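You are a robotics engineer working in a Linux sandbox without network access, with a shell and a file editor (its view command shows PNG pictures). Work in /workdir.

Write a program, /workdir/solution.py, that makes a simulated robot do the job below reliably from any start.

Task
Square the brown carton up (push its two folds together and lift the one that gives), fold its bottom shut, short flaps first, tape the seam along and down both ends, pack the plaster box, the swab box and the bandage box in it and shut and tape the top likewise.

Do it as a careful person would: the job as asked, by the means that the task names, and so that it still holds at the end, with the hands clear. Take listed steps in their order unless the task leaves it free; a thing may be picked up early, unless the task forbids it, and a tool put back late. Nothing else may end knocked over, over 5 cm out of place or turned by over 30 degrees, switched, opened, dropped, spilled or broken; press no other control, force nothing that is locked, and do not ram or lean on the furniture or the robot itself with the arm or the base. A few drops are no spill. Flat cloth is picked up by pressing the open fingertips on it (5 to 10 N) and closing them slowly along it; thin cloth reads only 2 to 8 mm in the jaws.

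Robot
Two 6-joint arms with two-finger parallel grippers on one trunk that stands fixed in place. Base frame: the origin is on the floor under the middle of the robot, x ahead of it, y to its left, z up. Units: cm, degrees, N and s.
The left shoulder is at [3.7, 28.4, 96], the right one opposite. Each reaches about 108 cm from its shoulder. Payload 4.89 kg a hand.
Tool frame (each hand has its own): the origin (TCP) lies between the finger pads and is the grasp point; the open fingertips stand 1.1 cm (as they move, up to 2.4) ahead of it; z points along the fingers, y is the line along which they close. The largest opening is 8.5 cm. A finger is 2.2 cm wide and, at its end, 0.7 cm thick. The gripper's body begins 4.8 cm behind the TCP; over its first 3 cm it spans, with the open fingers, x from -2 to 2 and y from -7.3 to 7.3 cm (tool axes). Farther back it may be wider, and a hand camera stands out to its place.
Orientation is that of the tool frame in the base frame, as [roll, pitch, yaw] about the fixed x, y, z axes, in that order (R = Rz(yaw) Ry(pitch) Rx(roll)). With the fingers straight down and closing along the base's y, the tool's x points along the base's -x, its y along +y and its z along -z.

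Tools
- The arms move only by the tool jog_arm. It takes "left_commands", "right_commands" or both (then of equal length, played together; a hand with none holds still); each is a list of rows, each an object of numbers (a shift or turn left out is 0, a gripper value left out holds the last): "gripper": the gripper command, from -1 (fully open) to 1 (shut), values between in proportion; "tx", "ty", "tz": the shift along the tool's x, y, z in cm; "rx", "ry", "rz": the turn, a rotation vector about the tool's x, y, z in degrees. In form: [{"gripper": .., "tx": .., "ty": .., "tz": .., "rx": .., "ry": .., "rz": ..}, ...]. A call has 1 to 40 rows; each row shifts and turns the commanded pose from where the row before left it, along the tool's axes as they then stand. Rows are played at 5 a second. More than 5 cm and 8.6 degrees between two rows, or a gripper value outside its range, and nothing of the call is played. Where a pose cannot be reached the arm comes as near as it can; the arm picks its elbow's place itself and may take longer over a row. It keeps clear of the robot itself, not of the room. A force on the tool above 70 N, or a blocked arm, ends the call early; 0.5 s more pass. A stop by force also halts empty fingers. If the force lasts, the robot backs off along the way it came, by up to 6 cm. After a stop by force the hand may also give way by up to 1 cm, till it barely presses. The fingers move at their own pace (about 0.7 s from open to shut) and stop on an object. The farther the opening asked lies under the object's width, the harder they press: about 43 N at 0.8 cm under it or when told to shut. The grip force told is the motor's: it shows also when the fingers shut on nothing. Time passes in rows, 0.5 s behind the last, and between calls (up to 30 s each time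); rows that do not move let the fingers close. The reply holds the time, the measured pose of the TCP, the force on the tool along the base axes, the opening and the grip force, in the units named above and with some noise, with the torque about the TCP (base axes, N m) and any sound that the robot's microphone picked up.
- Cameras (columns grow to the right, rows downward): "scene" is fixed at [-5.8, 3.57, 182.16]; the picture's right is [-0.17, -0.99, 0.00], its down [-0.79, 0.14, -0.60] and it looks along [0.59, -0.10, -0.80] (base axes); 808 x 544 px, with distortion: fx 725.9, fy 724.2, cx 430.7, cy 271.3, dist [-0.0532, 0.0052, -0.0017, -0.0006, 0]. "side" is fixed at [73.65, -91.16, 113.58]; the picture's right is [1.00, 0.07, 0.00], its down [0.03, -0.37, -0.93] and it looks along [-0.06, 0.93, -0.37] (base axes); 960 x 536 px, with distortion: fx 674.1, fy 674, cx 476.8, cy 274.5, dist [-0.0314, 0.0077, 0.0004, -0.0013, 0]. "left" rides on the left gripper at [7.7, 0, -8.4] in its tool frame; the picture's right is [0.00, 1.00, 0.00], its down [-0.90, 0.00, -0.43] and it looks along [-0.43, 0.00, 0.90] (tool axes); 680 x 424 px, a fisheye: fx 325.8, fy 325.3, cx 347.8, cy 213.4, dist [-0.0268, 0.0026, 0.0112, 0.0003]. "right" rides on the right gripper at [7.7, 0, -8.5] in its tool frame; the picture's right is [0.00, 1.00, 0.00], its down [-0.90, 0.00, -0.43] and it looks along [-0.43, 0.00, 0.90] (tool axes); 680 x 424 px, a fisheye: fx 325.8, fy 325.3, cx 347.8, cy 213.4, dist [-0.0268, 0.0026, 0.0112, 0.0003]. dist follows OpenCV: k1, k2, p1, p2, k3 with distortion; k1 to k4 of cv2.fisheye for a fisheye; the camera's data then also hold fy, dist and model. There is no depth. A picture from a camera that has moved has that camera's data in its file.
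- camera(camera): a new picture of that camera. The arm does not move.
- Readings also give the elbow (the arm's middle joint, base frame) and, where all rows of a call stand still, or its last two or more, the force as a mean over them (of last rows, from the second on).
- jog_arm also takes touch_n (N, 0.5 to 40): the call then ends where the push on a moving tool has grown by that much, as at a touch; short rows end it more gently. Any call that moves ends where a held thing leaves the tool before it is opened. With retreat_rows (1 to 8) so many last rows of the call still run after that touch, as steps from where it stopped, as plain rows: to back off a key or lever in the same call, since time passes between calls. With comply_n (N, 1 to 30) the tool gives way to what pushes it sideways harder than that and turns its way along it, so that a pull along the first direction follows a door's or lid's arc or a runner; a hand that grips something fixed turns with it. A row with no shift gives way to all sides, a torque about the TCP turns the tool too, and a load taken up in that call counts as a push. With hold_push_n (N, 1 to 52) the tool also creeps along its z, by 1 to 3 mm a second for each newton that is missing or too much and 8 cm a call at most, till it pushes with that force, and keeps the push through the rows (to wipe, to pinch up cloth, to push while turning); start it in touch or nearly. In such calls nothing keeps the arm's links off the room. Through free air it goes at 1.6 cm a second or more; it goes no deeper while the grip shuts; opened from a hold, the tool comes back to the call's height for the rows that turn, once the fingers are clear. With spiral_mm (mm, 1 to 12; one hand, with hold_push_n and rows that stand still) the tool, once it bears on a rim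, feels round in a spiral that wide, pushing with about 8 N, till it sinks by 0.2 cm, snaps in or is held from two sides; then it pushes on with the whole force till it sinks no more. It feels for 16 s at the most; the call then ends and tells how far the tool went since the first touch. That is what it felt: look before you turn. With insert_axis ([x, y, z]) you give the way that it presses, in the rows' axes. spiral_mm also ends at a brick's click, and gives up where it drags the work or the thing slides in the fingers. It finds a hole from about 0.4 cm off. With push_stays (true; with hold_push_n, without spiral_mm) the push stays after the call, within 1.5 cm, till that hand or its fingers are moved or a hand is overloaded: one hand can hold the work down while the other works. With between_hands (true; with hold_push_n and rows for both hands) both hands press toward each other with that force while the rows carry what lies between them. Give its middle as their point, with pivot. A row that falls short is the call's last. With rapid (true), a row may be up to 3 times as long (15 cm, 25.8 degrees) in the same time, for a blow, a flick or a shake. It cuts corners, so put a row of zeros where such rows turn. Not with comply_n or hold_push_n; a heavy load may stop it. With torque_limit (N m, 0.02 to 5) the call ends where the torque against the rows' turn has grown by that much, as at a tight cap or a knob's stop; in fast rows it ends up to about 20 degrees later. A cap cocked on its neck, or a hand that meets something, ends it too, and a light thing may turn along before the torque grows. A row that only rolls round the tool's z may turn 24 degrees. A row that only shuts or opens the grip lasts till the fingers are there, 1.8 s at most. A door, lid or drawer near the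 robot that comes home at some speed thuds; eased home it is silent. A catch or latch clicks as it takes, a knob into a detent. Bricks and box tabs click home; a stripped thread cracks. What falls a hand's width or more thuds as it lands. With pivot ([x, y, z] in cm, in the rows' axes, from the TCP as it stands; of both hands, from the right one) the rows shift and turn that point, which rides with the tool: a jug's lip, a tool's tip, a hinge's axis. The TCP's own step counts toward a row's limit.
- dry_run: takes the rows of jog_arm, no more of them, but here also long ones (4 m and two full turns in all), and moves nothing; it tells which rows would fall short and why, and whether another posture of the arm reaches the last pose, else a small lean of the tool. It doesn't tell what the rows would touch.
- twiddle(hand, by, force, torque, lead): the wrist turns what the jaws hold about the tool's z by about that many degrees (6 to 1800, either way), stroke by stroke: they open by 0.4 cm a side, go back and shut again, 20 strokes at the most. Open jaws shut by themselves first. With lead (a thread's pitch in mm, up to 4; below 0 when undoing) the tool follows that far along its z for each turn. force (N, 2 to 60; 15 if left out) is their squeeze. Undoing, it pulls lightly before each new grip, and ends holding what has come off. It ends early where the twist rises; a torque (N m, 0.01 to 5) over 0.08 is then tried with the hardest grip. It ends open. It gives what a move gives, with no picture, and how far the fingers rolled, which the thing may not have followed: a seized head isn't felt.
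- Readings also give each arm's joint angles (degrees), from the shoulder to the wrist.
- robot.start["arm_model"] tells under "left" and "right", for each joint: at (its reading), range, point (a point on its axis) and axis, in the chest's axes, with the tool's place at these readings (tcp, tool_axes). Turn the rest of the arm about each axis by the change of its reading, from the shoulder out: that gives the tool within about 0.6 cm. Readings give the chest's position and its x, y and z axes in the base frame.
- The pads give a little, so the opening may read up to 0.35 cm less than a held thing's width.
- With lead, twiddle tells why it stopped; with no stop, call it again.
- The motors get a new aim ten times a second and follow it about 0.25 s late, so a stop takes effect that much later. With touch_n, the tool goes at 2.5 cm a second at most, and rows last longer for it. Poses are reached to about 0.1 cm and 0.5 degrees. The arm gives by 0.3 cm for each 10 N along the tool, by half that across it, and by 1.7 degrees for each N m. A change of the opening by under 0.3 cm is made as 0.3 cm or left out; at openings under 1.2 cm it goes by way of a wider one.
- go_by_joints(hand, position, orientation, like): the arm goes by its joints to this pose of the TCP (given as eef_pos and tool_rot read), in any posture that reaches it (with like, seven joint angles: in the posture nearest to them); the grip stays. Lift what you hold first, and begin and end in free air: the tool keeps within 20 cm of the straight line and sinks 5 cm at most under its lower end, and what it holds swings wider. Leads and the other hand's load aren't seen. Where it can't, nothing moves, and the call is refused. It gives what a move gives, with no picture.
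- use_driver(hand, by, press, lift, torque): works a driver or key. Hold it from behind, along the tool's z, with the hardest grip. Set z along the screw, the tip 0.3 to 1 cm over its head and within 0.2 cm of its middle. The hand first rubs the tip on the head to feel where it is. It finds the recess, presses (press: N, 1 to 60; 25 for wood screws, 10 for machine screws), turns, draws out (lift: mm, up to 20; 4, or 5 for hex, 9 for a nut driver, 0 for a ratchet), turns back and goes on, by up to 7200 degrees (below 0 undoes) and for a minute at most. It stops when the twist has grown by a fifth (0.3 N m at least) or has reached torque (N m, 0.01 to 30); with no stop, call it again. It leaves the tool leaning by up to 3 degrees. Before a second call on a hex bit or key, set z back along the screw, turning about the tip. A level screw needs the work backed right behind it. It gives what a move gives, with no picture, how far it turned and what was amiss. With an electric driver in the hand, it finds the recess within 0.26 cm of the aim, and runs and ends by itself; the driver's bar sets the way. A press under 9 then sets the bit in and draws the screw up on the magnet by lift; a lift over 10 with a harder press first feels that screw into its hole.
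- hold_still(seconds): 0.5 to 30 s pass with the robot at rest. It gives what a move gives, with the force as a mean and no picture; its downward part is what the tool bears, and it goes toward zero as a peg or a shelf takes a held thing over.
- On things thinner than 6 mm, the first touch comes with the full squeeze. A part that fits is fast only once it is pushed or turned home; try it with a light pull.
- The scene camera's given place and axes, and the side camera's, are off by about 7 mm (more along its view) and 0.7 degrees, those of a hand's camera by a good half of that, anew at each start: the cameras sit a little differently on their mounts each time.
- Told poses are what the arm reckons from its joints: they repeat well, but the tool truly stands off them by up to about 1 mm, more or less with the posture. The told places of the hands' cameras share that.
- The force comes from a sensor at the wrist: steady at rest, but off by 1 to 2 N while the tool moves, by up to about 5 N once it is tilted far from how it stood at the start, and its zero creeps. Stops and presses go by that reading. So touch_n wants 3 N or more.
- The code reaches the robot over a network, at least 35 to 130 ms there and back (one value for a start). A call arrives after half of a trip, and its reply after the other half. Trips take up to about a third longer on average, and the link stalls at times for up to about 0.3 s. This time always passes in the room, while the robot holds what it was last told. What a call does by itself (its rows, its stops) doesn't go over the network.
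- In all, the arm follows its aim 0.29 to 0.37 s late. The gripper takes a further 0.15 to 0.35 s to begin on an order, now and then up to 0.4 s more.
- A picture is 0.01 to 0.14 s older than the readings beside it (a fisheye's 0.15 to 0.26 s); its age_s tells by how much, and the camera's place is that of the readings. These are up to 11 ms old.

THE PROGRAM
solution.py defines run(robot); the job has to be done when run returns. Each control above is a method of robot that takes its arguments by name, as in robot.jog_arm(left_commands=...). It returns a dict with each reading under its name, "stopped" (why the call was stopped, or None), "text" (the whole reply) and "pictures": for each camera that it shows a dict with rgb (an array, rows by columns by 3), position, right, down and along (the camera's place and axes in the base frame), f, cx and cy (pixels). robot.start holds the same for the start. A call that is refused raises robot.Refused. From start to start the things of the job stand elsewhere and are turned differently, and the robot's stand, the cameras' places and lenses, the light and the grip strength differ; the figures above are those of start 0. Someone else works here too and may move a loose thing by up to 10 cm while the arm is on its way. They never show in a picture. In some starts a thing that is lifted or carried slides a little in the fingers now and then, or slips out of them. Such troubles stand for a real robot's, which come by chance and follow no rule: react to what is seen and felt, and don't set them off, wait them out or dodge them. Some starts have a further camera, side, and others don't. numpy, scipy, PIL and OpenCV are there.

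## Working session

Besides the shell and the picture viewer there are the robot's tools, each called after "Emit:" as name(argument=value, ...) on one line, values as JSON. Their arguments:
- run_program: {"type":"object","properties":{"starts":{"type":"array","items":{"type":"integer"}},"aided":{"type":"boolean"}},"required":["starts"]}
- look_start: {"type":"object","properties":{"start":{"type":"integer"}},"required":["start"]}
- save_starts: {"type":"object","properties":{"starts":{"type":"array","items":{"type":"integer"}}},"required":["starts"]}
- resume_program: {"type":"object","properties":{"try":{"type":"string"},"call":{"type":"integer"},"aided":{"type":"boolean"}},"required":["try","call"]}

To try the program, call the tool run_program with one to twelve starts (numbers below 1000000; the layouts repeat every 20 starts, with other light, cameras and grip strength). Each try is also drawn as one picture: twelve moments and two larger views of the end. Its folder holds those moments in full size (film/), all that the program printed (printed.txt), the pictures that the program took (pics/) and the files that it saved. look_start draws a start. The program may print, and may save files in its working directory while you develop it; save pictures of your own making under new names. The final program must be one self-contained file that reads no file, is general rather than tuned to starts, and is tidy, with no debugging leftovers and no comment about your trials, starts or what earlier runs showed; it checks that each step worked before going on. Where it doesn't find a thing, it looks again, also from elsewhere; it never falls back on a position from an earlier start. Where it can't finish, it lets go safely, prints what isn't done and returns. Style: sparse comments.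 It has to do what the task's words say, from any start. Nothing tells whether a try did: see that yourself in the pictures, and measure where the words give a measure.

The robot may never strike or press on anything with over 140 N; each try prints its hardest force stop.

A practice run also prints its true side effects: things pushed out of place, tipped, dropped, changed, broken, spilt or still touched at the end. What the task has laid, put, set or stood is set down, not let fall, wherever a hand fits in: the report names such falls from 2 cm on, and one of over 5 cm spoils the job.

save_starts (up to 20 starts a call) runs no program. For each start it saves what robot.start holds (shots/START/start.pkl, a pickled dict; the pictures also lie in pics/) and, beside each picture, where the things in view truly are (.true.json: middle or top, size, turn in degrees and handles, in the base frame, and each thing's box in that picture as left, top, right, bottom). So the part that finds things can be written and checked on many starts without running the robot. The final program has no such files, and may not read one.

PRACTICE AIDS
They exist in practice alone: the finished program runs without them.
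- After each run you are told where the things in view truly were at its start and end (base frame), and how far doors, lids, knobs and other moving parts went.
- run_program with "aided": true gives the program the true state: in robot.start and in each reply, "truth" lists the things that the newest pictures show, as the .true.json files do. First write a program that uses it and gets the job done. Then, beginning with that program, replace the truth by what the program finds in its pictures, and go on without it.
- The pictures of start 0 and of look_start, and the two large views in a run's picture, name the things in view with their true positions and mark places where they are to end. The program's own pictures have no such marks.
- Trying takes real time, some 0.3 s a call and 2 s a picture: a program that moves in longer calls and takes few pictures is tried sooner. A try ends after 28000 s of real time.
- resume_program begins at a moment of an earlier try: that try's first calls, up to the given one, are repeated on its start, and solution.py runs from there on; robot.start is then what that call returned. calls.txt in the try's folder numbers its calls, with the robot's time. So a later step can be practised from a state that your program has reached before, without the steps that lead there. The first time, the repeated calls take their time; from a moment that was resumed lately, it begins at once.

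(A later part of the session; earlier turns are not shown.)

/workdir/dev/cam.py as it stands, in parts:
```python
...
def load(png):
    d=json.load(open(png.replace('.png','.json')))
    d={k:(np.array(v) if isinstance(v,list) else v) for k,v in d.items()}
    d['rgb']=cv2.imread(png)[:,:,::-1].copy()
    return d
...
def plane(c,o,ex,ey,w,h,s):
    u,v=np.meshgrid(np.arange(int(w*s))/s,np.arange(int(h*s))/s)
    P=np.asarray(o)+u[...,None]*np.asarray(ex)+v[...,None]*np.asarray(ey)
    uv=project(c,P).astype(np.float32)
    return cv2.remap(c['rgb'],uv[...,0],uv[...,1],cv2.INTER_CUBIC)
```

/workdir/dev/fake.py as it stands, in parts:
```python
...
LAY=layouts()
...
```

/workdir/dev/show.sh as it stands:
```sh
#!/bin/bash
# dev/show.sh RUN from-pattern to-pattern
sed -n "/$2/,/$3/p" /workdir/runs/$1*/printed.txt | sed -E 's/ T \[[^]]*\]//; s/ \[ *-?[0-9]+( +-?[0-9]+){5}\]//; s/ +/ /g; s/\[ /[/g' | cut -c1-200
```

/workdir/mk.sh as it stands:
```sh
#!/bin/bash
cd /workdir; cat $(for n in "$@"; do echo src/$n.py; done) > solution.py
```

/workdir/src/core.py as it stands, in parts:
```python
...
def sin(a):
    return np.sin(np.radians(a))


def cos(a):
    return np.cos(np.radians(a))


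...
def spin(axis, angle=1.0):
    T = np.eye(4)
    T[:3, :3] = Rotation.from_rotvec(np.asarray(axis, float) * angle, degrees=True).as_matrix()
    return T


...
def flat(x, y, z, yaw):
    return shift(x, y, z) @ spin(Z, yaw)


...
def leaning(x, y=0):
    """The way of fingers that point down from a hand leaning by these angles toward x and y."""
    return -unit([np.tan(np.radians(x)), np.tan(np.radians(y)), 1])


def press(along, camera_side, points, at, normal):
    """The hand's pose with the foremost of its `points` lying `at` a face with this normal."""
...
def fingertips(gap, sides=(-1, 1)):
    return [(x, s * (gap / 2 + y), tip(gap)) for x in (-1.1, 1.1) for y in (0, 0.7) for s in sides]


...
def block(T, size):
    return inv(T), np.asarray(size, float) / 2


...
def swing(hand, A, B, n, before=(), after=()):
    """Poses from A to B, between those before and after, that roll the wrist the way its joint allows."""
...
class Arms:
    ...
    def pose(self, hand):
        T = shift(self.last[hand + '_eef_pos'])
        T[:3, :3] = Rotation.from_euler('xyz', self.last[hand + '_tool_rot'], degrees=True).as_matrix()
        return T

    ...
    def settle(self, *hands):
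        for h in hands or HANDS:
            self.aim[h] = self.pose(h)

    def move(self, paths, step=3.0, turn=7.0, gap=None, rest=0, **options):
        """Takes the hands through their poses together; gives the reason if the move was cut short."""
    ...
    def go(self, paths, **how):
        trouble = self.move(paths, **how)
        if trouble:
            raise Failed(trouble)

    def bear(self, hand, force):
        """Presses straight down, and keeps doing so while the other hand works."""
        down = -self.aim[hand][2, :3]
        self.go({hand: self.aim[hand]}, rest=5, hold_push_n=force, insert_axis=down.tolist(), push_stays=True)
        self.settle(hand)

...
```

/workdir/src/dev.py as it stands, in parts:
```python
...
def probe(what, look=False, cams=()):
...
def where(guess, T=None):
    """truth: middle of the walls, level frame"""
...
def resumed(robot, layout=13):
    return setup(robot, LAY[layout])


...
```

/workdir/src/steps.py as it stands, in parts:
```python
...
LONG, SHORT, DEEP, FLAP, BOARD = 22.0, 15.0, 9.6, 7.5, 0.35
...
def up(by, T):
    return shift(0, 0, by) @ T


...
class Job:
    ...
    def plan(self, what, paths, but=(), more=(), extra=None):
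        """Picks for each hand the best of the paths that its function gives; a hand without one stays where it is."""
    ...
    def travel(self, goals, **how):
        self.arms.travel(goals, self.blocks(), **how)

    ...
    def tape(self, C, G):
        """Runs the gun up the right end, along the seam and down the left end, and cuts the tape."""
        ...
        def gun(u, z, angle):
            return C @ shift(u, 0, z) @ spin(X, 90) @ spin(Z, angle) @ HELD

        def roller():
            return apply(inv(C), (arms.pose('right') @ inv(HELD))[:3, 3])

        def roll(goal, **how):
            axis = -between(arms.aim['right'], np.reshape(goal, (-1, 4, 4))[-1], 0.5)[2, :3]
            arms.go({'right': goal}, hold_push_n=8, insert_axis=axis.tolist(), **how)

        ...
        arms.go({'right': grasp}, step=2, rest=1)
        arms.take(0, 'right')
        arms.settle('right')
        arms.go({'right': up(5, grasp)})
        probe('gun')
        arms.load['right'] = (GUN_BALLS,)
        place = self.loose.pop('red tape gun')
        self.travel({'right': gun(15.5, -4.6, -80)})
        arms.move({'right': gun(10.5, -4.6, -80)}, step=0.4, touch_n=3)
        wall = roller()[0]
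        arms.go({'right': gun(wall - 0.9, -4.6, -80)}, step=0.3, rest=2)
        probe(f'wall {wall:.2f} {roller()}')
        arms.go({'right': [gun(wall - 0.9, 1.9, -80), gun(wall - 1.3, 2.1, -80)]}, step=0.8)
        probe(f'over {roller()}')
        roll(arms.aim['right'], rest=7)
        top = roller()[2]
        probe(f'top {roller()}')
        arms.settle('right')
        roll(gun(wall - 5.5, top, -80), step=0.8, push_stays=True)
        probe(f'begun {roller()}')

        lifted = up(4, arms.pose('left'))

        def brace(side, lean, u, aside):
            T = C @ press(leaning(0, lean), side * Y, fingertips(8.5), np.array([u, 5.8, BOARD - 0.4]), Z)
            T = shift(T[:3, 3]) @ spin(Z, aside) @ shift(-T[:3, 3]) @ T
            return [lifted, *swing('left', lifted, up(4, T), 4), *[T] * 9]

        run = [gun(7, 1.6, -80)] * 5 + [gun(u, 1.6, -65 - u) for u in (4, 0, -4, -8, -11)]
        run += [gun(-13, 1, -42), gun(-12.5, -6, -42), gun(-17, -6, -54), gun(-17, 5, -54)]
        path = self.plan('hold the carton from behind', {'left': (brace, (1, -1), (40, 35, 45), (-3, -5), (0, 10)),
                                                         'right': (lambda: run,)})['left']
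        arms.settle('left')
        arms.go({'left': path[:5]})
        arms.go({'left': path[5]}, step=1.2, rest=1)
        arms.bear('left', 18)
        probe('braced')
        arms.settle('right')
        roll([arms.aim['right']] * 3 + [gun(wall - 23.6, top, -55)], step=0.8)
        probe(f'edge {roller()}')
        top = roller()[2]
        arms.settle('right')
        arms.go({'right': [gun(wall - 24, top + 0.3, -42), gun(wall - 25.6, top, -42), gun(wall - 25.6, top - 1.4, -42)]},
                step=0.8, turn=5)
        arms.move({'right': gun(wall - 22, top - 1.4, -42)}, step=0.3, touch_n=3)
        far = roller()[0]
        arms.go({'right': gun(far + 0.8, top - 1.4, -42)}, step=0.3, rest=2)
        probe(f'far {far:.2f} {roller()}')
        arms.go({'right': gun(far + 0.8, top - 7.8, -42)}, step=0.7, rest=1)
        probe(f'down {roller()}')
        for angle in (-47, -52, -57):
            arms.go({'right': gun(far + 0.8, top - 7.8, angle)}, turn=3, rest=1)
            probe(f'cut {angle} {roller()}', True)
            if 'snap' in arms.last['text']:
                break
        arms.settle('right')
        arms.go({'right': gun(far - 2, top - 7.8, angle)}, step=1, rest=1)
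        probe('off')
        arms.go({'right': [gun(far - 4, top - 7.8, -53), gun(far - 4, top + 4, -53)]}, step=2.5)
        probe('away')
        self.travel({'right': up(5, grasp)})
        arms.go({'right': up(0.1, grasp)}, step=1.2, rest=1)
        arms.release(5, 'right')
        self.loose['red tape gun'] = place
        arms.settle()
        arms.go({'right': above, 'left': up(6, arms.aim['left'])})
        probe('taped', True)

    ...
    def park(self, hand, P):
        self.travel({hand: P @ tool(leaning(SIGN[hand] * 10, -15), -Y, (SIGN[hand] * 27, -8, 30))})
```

```bash
cd /workdir; python3 - <<'E'
s=open('src/steps.py').read()
a=s.index("        arms.move({'right': gun(10.5, -4.6, -80)}")
b=s.index("        self.travel({'right': up(5, grasp)})")
s=s[:a]+'''        arms.move({'right': gun(10.5, -4.6, -80)}, step=0.4, touch_n=3)
        wall = roller()[0]
        arms.go({'right': gun(wall - 1.25, -4.6, -80)}, step=0.3, rest=2)
        probe(f'wall {wall:.2f} {roller()}')
        arms.go({'right': [gun(wall - 1.25, 1.8, -80), gun(wall - 1.5, 2, -80)]}, step=0.8)
        probe(f'over {roller()}')
        roll(arms.aim['right'], rest=6, push_stays=True)
        top = roller()[2]
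        probe(f'top {roller()}')
        arms.settle('right')
        roll(gun(wall - 5.5, top, -80), step=0.8, push_stays=True)
        probe(f'begun {roller()}')

        lifted = up(4, arms.pose('left'))

        def brace(way, u, aside):
            T = C @ press(leaning(*way), spin(Z, aside)[:3, 1], fingertips(8.5), np.array([u, 5.8, BOARD - 0.4]), Z)
            return [lifted, *swing('left', lifted, up(4, T), 4), *[T] * 9]

        run = [gun(7, 1.6, -80)] * 5 + [gun(u, 1.6, -65 - u) for u in (4, 0, -4, -8, -11)]
        run += [gun(-13, 1, -39), gun(-12.5, -5.5, -39), gun(-17, -5.5, -48), gun(-17, 5, -48)]
        ways = [(-30, 35), (-30, 40), (-15, 40), (-15, 45), (0, 40), (0, 45), (-30, 30), (15, 40), (15, 30)]
        path = self.plan('hold the carton from behind', {'left': (brace, ways, (-7, -5, -2), (30, 15, 0, -15)),
                                                         'right': (lambda: run,)})['left']
        arms.settle('left')
        arms.go({'left': path[:5]})
        arms.go({'left': path[5]}, step=1.2, rest=1)
        arms.bear('left', 20)
        probe('braced')
        arms.settle('right')
        roll([arms.aim['right']] * 2 + [gun(wall - 23.6, top, -55)], step=0.8)
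        probe(f'edge {roller()}')
        top = roller()[2]
        arms.settle('right')
        arms.go({'right': [gun(wall - 24, top + 0.3, -39), gun(wall - 25.6, top, -39), gun(wall - 25.6, top - 1.4, -39)]},
                step=0.8, turn=5)
        arms.move({'right': gun(wall - 22, top - 1.4, -39)}, step=0.3, touch_n=3)
        far = roller()[0]
        arms.go({'right': gun(far + 1.1, top - 1.4, -39)}, step=0.3, rest=2)
        probe(f'far {far:.2f} {roller()}')
        arms.go({'right': gun(far + 1.1, top - 7, -39)}, step=0.7, rest=1)
        probe(f'down {roller()}')
        arms.go({'right': [gun(far + 0.4, top - 7, -48), gun(far - 4.5, top - 7, -48), gun(far - 4.5, top + 4, -48)]}, step=2)
        probe('away')
'''+s[b:]
s=s.replace("hold_push_n=8,","hold_push_n=11,")
open('src/steps.py','w').write(s)
E
cat > src/t4.py <<'E'


def run(robot):
    job, F, T = resumed(robot)
    P = F @ flat(0, -2, 0, 0)
    for n in ('plaster box', 'swab box', 'bandage box'): del job.loose[n]
    job.loose['carton'] = block(up(5, P), (23, 16, 10))
    G = flat(*T['red tape gun']['centre'], T['red tape gun']['yaw']) 
    job.arms.aim['left'] = up(-0.75, job.arms.aim['left'])
    job.tape(up(DEEP / 2, where(up(DEEP / 2 + BOARD, P))), G)
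    job.park('left', P); job.park('right', P)
    probe('end', True, ('scene', 'left', 'right'))
E
./mk.sh core steps dev lay t4; grep -n "35[6-9]\.\|36[01]\." runs/036_start13/calls.txt
```

```text
161:161 357.5 s jog_arm
162:162 358.8 s jog_arm
163:163 358.9 s camera
164:164 359.0 s camera
165:165 361.0 s jog_arm
166:166 361.1 s camera
```

Emit:
resume_program(try="036_start13", call=163, aided=true)

```text
start 13: the program ran to its end; ended at 445 s after 34 calls; force stops 0; side effects: none; picture: runs/037_start13/film.png
truly, at the start (base frame, cm): brown carton middle [65.0, -7.1, 72.2], turned -45.0 degrees; plaster box middle [42.1, 6.0, 73.6], turned -45.0 degrees; brown carton inside top [62.0, -10.1, 79.8], turned -45.0 degrees; swab box middle [48.8, 12.7, 73.9], turned -45.0 degrees; bandage box middle [58.8, 17.6, 73.8], turned 11.0 degrees; brown carton back bottom flap middle [69.5, -23.8, 73.1], turned to 0.0 degrees (shut 90.0, open 0.0); brown carton right bottom flap middle [72.3, -26.0, 72.4], turned to -0.0 degrees (shut 90.0, open 0.0); brown carton back wall middle [75.6, -17.7, 73.1], turned to 178.0 degrees (shut 90.0, open 0.0); brown carton right wall middle [78.1, -20.2, 72.4], turned to 2.0 degrees (shut 90.0, open 0.0); brown carton front bottom flap middle [58.9, -13.2, 72.2], turned to 0.0 degrees (shut 90.0, open 0.0); brown carton right top flap middle [83.9, -14.3, 72.4], turned to -0.0 degrees (shut 90.0, open 0.0); brown carton back top flap middle [81.7, -11.6, 73.1], turned to 0.0 degrees (shut 90.0, open 0.0); brown carton left bottom flap middle [56.7, -10.4, 72.8], turned to 0.0 degrees (shut 90.0, open 0.0); red tape gun middle [96.5, -32.9, 74.9], turned 45.0 degrees; brown carton left wall middle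 [62.5, -4.6, 72.8], turned to 2.0 degrees (shut 90.0, open 0.0); brown carton front top flap middle [71.1, -1.0, 72.2], turned to 0.0 degrees (shut 90.0, open 0.0)
truly, at the end (base frame, cm): brown carton middle [69.9, -5.0, 77.0], turned -46.0 degrees; brown carton right top flap middle [69.4, -15.9, 81.4], turned to 89.9 degrees (shut 90.0, open 0.0); brown carton right wall middle [72.1, -18.6, 77.0], turned to 88.5 degrees (shut 90.0, open 0.0); brown carton left top flap middle [59.4, -5.1, 81.4], turned to 89.9 degrees (shut 90.0, open 0.0); brown carton left wall middle [56.7, -2.4, 77.0], turned to 88.5 degrees (shut 90.0, open 0.0); brown carton back top flap middle [61.8, -13.3, 81.8], turned to 90.1 degrees (shut 90.0, open 0.0); brown carton front top flap middle [67.1, -7.7, 81.8], turned to 90.3 degrees (shut 90.0, open 0.0); red tape gun middle [96.4, -33.1, 74.9], turned 44.0 degrees; brown carton back wall middle [59.0, -15.9, 77.0], turned to 91.5 degrees (shut 90.0, open 0.0); brown carton back bottom flap middle [61.8, -13.3, 72.2], turned to 90.0 degrees (shut 90.0, open 0.0); carton leaflet middle [87.0, 4.2, 85.3], turned -45.0 degrees
truly, parts that move: brown carton back bottom flap turns from 90 (shut) to 0 (open) degrees: 0 at the start, 0 to 90.3 on the way, 90 at the end; brown carton right bottom flap turns from 90 (shut) to 0 (open) degrees: -0 at the start, -0 to 90 on the way, 89.7 at the end; brown carton back wall turns from 90 (shut) to 0 (open) degrees: 178 at the start, 91.4 to 178 on the way, 91.5 at the end; brown carton right wall turns from 90 (shut) to 0 (open) degrees: 2 at the start, 2 to 88.6 on the way, 88.5 at the end; brown carton front bottom flap turns from 90 (shut) to 0 (open) degrees: 0 at the start, 0 to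 90.3 on the way, 90 at the end; brown carton right top flap turns from 90 (shut) to 0 (open) degrees: -0 at the start, -0 to 90.5 on the way, 89.9 at the end; brown carton back top flap turns from 90 (shut) to 0 (open) degrees: 0 at the start, 0 to 90.3 on the way, 90.1 at the end; brown carton left bottom flap turns from 90 (shut) to 0 (open) degrees: 0 at the start, 0 to 90 on the way, 89.7 at the end

    l [-4.43 -1.94 11.42] e [-0.07  0.03 -0.05] F [ 2.1 -1.1 19. ] T [-0.39  0.13 -0.13] g 8.68
    r [12.69 -3.49 31.68] e [ 0.04  0.08 -0.74] F [3.4 0.6 7.8] T [-0.38 -0.06  0.17] g 2.21
[begun [ 6.85 -0.09  1.35]] t=389.5  rip
    l [-4.44 -1.95 11.38] e [-0.08  0.01 -0.09] F [ 1.9 -1.5 19.2] T [-0.5   0.11  0.  ] g 8.68
    r [ 8.64 -3.42 31.77] e [-0.   -0.03  0.09] F [2.9 0.5 5.3] T [-0.24  0.23  0.23] g 2.21
plan hold the carton from behind -0.14 {'left': ((-30, 40), -7, -15), 'right': ()}
[braced] t=398.3  
    l [-2.21  2.11 13.05] e [0. 0. 0.] F [-9.9  0.1 14.9] T [0.37 0.49 0.34] g 8.51
    r [ 8.55 -3.4  31.74] e [-0.1  -0.01  0.06] F [2.9 0.4 7.7] T [-0.25  0.13  0.21] g 2.21
[edge [-10.69  -0.02   1.21]] t=406.3  rip rip rip rip rip
    l [-2.16  2.14 12.48] e [ 0.06  0.03 -0.57] F [-7.4 -0.6 19.1] T [0.44 0.52 0.32] g 8.32
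    r [-17.78  -2.26  29.51] e [ 0.28 -0.05 -0.16] F [3.  0.1 7. ] T [-0.19 -0.6   0.2 ] g 2.21
[far -12.54 [-12.2    0.08  -0.6 ]] t=413.2  rip
    l [-1.99  2.12 12.38] e [ 0.22  0.01 -0.67] F [-2.5 -0.7 20.2] T [0.53 0.52 0.15] g 8.28
    r [-23.33  -1.95  25.06] e [-0.3   0.04 -0.  ] F [-5.2  1.1 -2.6] T [-0.09  1.48  0.18] g 2.24
[down [-12.15   0.04  -6.1 ]] t=415.8  rip snap rip
    l [-1.98  2.12 12.38] e [ 0.23  0.01 -0.67] F [-2.  -0.6 19.9] T [0.52 0.5  0.16] g 8.28
    r [-23.32  -1.98  19.53] e [-0.28  0.01  0.07] F [-4.6  1.3 -1.3] T [-0.16  1.49  0.24] g 2.24
[away] t=418.7  snap
    l [-1.98  2.12 12.38] e [ 0.23  0.01 -0.67] F [-2.3 -0.4 19.9] T [0.52 0.5  0.15] g 8.28
    r [-26.04  -1.81  32.45] e [0.04 0.05 0.05] F [ 1.4 -0.1 -3.1] T [-0.03  0.42  0.12] g 2.24
[taped] t=432.5  
    l [-2.06  2.09 17.55] e [-0.08 -0.04 -0.83] F [-1.6 -0.5 -0.4] T [ 0.06 -0.17  0.2 ] g 8.51
    r [42.24 -5.95 12.98] e [ 0.01  0.02 -0.05] F [0.6 1.6 0.4] T [-0.18  0.1   0.01] g 5.05
    STATE backB=90 backT=90 backW=92 frontB=90 frontT=90 leftB=90 leftT=90 leftW=88 rightB=90 rightT=90 rightW=88
     brown carton [1.98 4.95 5.  ] yaw -1.0 tilt 90
     red tape gun [40.59  3.82  2.9 ] yaw 89.0 tilt 0
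[end] t=444.1  
    l [-27.04  -9.91  30.04] e [-0.04  0.09  0.04] F [-0.4  0.4 -0.4] T [-0.01 -0.04  0.02] g 8.51
    r [ 27.15 -10.12  30.1 ] e [ 0.15 -0.12  0.1 ] F [1.  0.3 1.4] T [-0.06  0.09 -0.01] g 5.05
    STATE backB=90 backT=90 backW=92 frontB=90 frontT=90 leftB=90 leftT=90 leftW=88 rightB=90 rightT=90 rightW=88
     brown carton [1.98 4.95 5.  ] yaw -1.0 tilt 90
     red tape gun [40.59  3.82  2.9 ] yaw 89.0 tilt 0
```

```bash
cd /workdir; dev/show.sh 037 "carton off" "begun" | cut -c1-170; ls runs/037_start13/pics | grep png | tr '\n' ' '; python3 - <<'E'
import cv2,glob,numpy as np
f=sorted(glob.glob('/workdir/runs/037_start13/pics/*.png'))[-4:]
ims=[cv2.imread(x) for x in f]
ims=[cv2.resize(i,(680,424)) for i in ims]
cv2.imwrite('/workdir/v/a.png',np.vstack([np.hstack(ims[:2]),np.hstack(ims[2:4])]))
E
```

```text
carton off by [1.98 -0.9 -0.15] -2.5
[bearing] t=363.2 
 l [-4.36 -1.97 11.47] e [0. 0. 0.] F [1.8 -0.8 21. ] g 8.68
 r [3.92 -11.16 17.77] e [-0.01 0.04 -0.01] F [1.8 0.6 1.2] g 0.0
 STATE backB=90 backT=90 backW=92 frontB=90 frontT=88 leftB=90 leftT=90 leftW=88 rightB=90 rightT=90 rightW=88
 brown carton [2.12 4.81 5. ] yaw -2.0 tilt 90
plan take the gun 1.0 {'right': (), 'left': None}
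[gun] t=372.3 
 l [-4.36 -1.96 11.46] e [-0.01 0.01 -0.01] F [1.7 -0.8 20.7] g 8.68
 r [42.24 -1.97 8.03] e [0.01 -0. -0.07] F [1.2 0.9 -3.5] g 2.21
[wall 12.40 [12.03 0.06 -4.52]] t=382.9 rip
 l [-4.41 -1.94 11.43] e [-0.06 0.03 -0.04] F [-0.1 -1. 19.7] g 8.68
 r [13.08 -3.52 25.88] e [0.19 0.06 0.06] F [9.5 0.8 -2.2] g 2.24
[over [10.54 0.07 1.94]] t=385.4 rip
 l [-4.43 -1.94 11.43] e [-0.07 0.03 -0.04] F [-0.4 -0.8 19.5] g 8.68
 r [12.64 -3.43 32.36] e [-0. 0.14 -0.06] F [1.8 0.6 -2.2] g 2.21
[top [10.9 0.06 1.26]] t=387.6 
 l [-4.43 -1.94 11.42] e [-0.07 0.03 -0.05] F [2.1 -1.1 19. ] g 8.68
 r [12.69 -3.49 31.68] e [0.04 0.08 -0.74] F [3.4 0.6 7.8] g 2.21
[begun [6.85 -0.09 1.35]] t=389.5 rip
200_side.png 201_side.png 203_side.png 231_side.png 235_side.png 236_scene.png 237_left.png 238_right.png 
```

View /workdir/v/a.png

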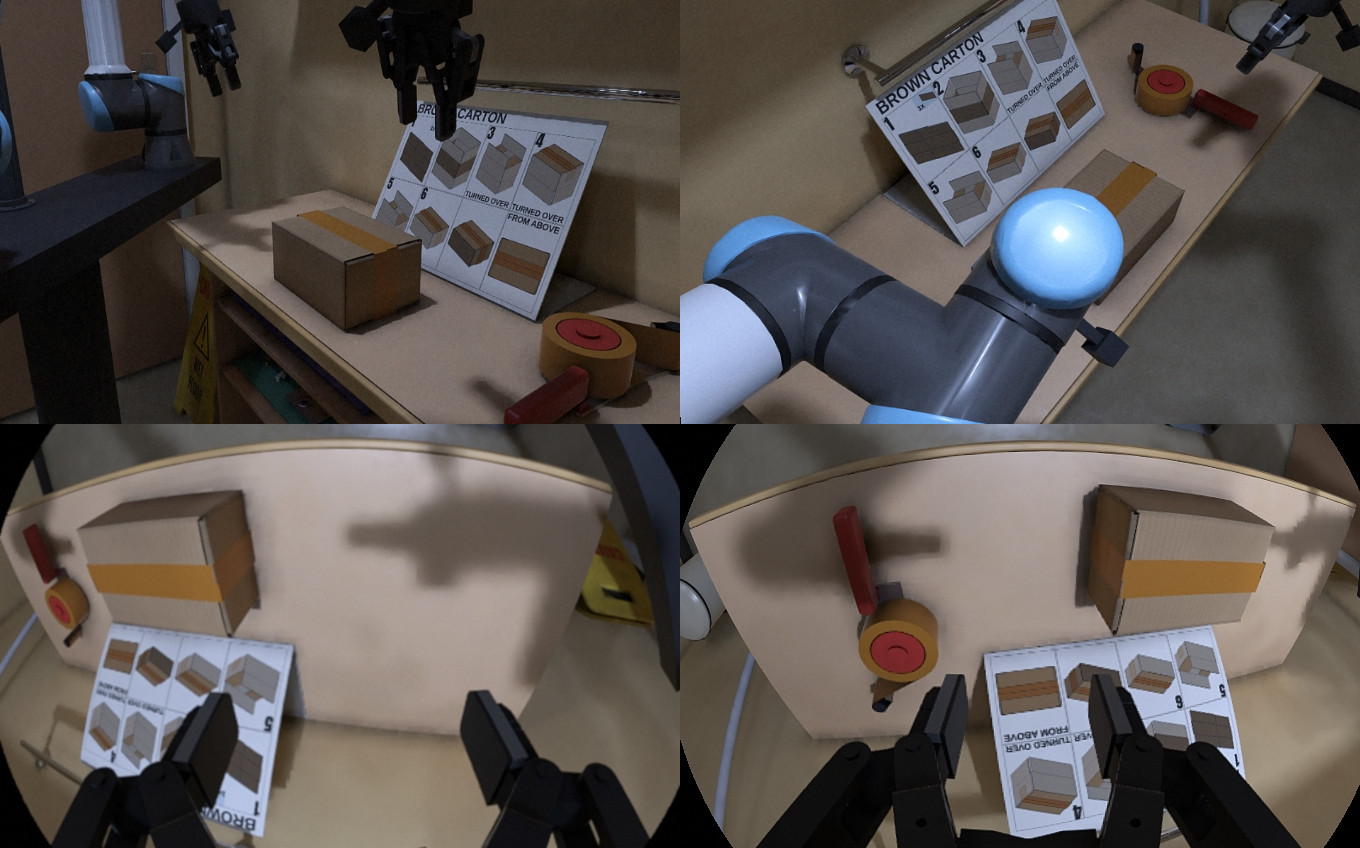

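```bash
cd /workdir; python3 - <<'E'
import sys; sys.path.insert(0,'dev')
from cam import *
import glob
t=np.radians(-45); U=np.array([np.cos(t),np.sin(t),0]); V=np.array([-np.sin(t),np.cos(t),0]); Z=np.array([0,0,1.]); O=np.array([65,-7.1,72])
c=load('runs/037_start13/pics/235_side.png')
s=np.sin(np.radians(26))*V+np.cos(np.radians(26))*Z
a=plane(c,O+U*-15+V*13.85+s*32,U,-s,46,33,22)[:,:,::-1]
a=np.clip(a*1.6,0,255).astype(np.uint8)
out=[]
for n,e in(('237_left',-1),('238_right',1)):
    c=load(f'runs/037_start13/pics/{n}.png')
    C=np.array([64.4,-10.5,72.])
    out.append(np.clip(plane(c,C+U*e*11.35-V*10+Z*12,V,-Z,20,14,25)[:,:,::-1]*1.6,0,255).astype(np.uint8))
b=np.hstack(out); W=max(a.shape[1],b.shape[1])
pad=lambda x:np.pad(x,((0,0),(0,W-x.shape[1]),(0,0)))
cv2.imwrite('v/a.png',np.vstack([pad(a),pad(b)]))
E
```

```text
(no output)
```

View /workdir/v/a.png

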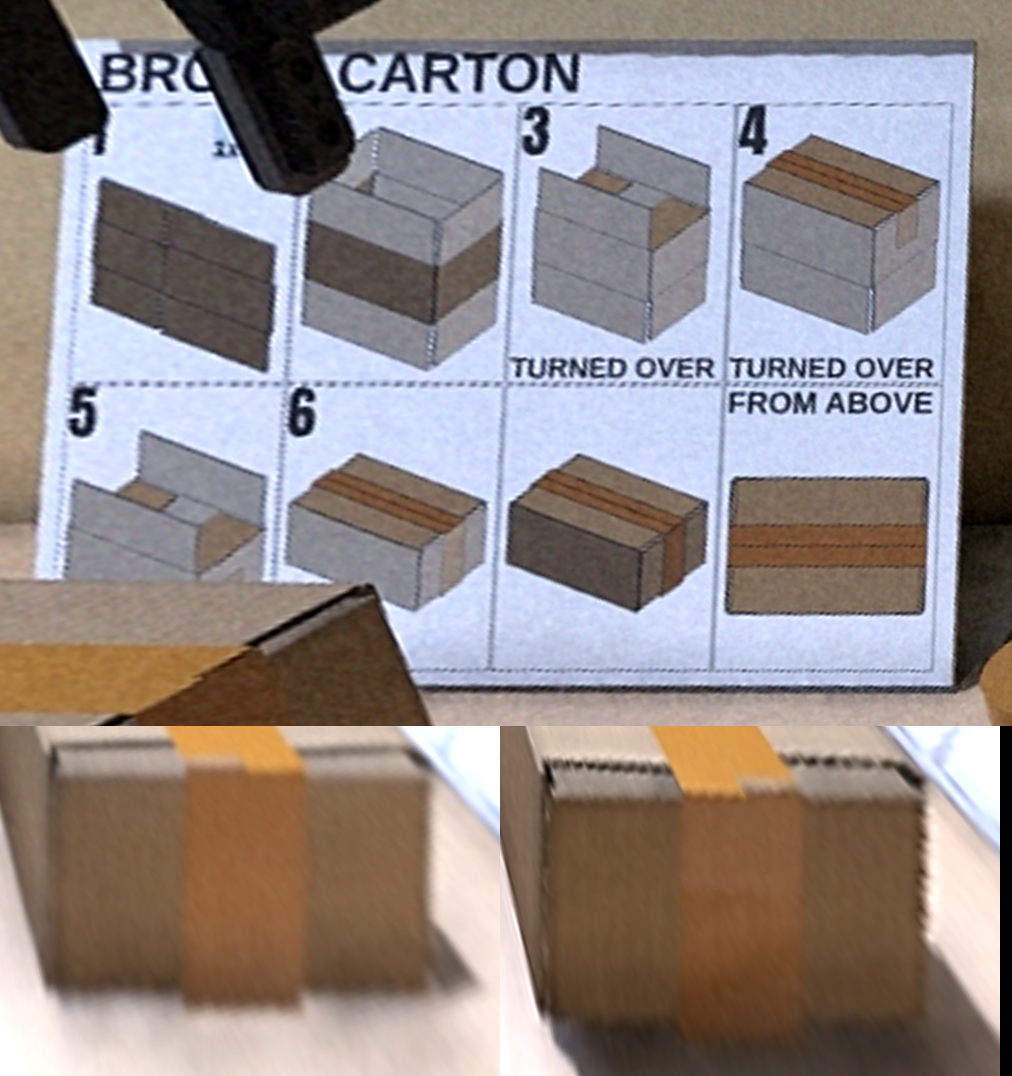

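```bash
cd /workdir
python3 - <<'E'
import sys; sys.path.insert(0,'dev')
from cam import *
from scipy.spatial.transform import Rotation as R
np.set_printoptions(precision=2,suppress=True)
ims=[]
for i in (0,1,2,5,9,13):
    s=pickle.load(open(f'shots/{i}/start.pkl','rb'))
    for h in ('left','right'):
        c=s['pictures'][h]; c={k:(np.array(v) if isinstance(v,(list,tuple)) else v) for k,v in c.items()}
        Rm=R.from_euler('xyz',s[h+'_tool_rot'],degrees=True).as_matrix(); p=np.array(s[h+'_eef_pos'])
        if h=='left': print(i,c['rgb'].shape,Rm.T@(c['position']-p),Rm.T@c['along'],c['f'],c['cx'],c['cy'],c.get('model'),s[h+'_finger_gap'],[k for k in c])
        g=s[h+'_finger_gap']
        # virtual pinhole view about each finger
        out=[]
        for sg in (-1,1):
            o=Rm.T@(c['position']-p); t=np.array([0,sg*4.6,-.5]); z=(t-o)/np.linalg.norm(t-o); x=np.cross(z,[1,0,0.]); x/=np.linalg.norm(x); x*=np.sign(x[1]); y=np.cross(z,x)
            im=plane(c,p+Rm@(t-3*x-3.5*y),Rm@x,Rm@y,6,7,26)[:,:,::-1].copy(); im=(255*(im/255)**.6).astype(np.uint8)
            P=np.array([(a,sg*(g/2+b),cc) for a,b,cc in((1.1,0,-2.6),(1.1,0,1.1),(1.1,.7,1.1),(1.1,0,1.1),(-1.1,0,1.1),(-1.1,0,-2.6))])
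            d=P-o; q=o+d*(((t-o)@z)/(d@z))[:,None]-t; uv=np.c_[q@x+3,q@y+3.5]*26
            cv2.polylines(im,[np.int32(uv*8)],False,(0,255,0),1,cv2.LINE_AA,3); out.append(im)
        ims.append(np.hstack(out))
cv2.imwrite('v/a.png',np.vstack([np.hstack(ims[k:k+4]) for k in (0,4,8)]))
print(cv2.__version__)
E
```

```text
0 (424, 680, 3) [ 7.62  0.01 -8.43] [-0.43  0.    0.9 ] 325.8 347.8 213.4 fisheye 8.53 ['position', 'right', 'down', 'along', 'f', 'cx', 'cy', 'fy', 'dist', 'model', 'age_s', 'rgb']
1 (424, 680, 3) [ 7.7   0.07 -8.44] [-0.43  0.    0.9 ] 325.8 347.8 213.4 fisheye 8.51 ['position', 'right', 'down', 'along', 'f', 'cx', 'cy', 'fy', 'dist', 'model', 'age_s', 'rgb']
2 (424, 680, 3) [ 7.66  0.06 -8.45] [-0.43 -0.    0.9 ] 325.8 347.8 213.4 fisheye 8.52 ['position', 'right', 'down', 'along', 'f', 'cx', 'cy', 'fy', 'dist', 'model', 'age_s', 'rgb']
5 (424, 680, 3) [ 7.73 -0.06 -8.46] [-0.43 -0.    0.9 ] 325.8 347.8 213.4 fisheye 8.51 ['position', 'right', 'down', 'along', 'f', 'cx', 'cy', 'fy', 'dist', 'model', 'age_s', 'rgb']
9 (424, 680, 3) [ 7.61 -0.04 -8.47] [-0.43  0.    0.9 ] 325.8 347.8 213.4 fisheye 8.51 ['position', 'right', 'down', 'along', 'f', 'cx', 'cy', 'fy', 'dist', 'model', 'age_s', 'rgb']
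13 (424, 680, 3) [ 7.75  0.02 -8.44] [-0.43  0.    0.9 ] 325.8 347.8 213.4 fisheye 8.51 ['position', 'right', 'down', 'along', 'f', 'cx', 'cy', 'fy', 'dist', 'model', 'age_s', 'rgb']
4.12.0
```

View /workdir/v/a.png

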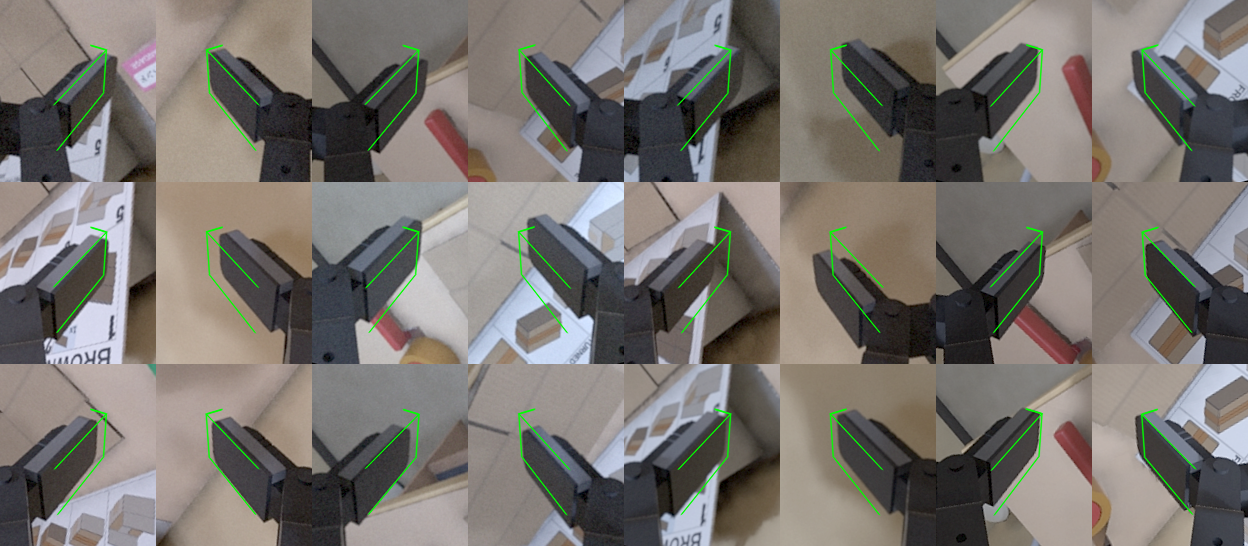

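```bash
cd /workdir; python3 - <<'E'
import sys; sys.path.insert(0,'dev')
from cam import *
from fake import LAY
ims=[]
for i in (0,1,4,7,9,12,15,17):
    s=pickle.load(open(f'shots/{i}/start.pkl','rb')); c0=LAY[i]['brown carton']; t=np.radians(c0['yaw']); U=np.array([np.cos(t),np.sin(t),0]); V=np.array([-np.sin(t),np.cos(t),0]); O=np.array([*c0['centre'][:2],72.6])
    row=[]
    for h in ('left','right'):
        c={k:(np.array(v) if isinstance(v,(list,tuple)) else v) for k,v in s['pictures'][h].items()}
        im=plane(c,O-45*U+32*V,U,-V,105,52,3)
        L=np.log(cv2.GaussianBlur(im.astype(np.float32),(0,0),.8)+4)
        a=L[...,0]-L[...,1]; b=L[...,1]-L[...,2]
        ref=np.s_[110:130,60:100]
        ch=np.stack([128+600*(b-np.median(b[ref])),128+0*a,128+900*(a-np.median(a[ref]))],-1).clip(0,255).astype(np.uint8)
        row+=[im[:,:,::-1],ch]
    ims.append(np.hstack(row))
cv2.imwrite('v/a.png',np.vstack(ims))
E
```

```text
(no output)
```

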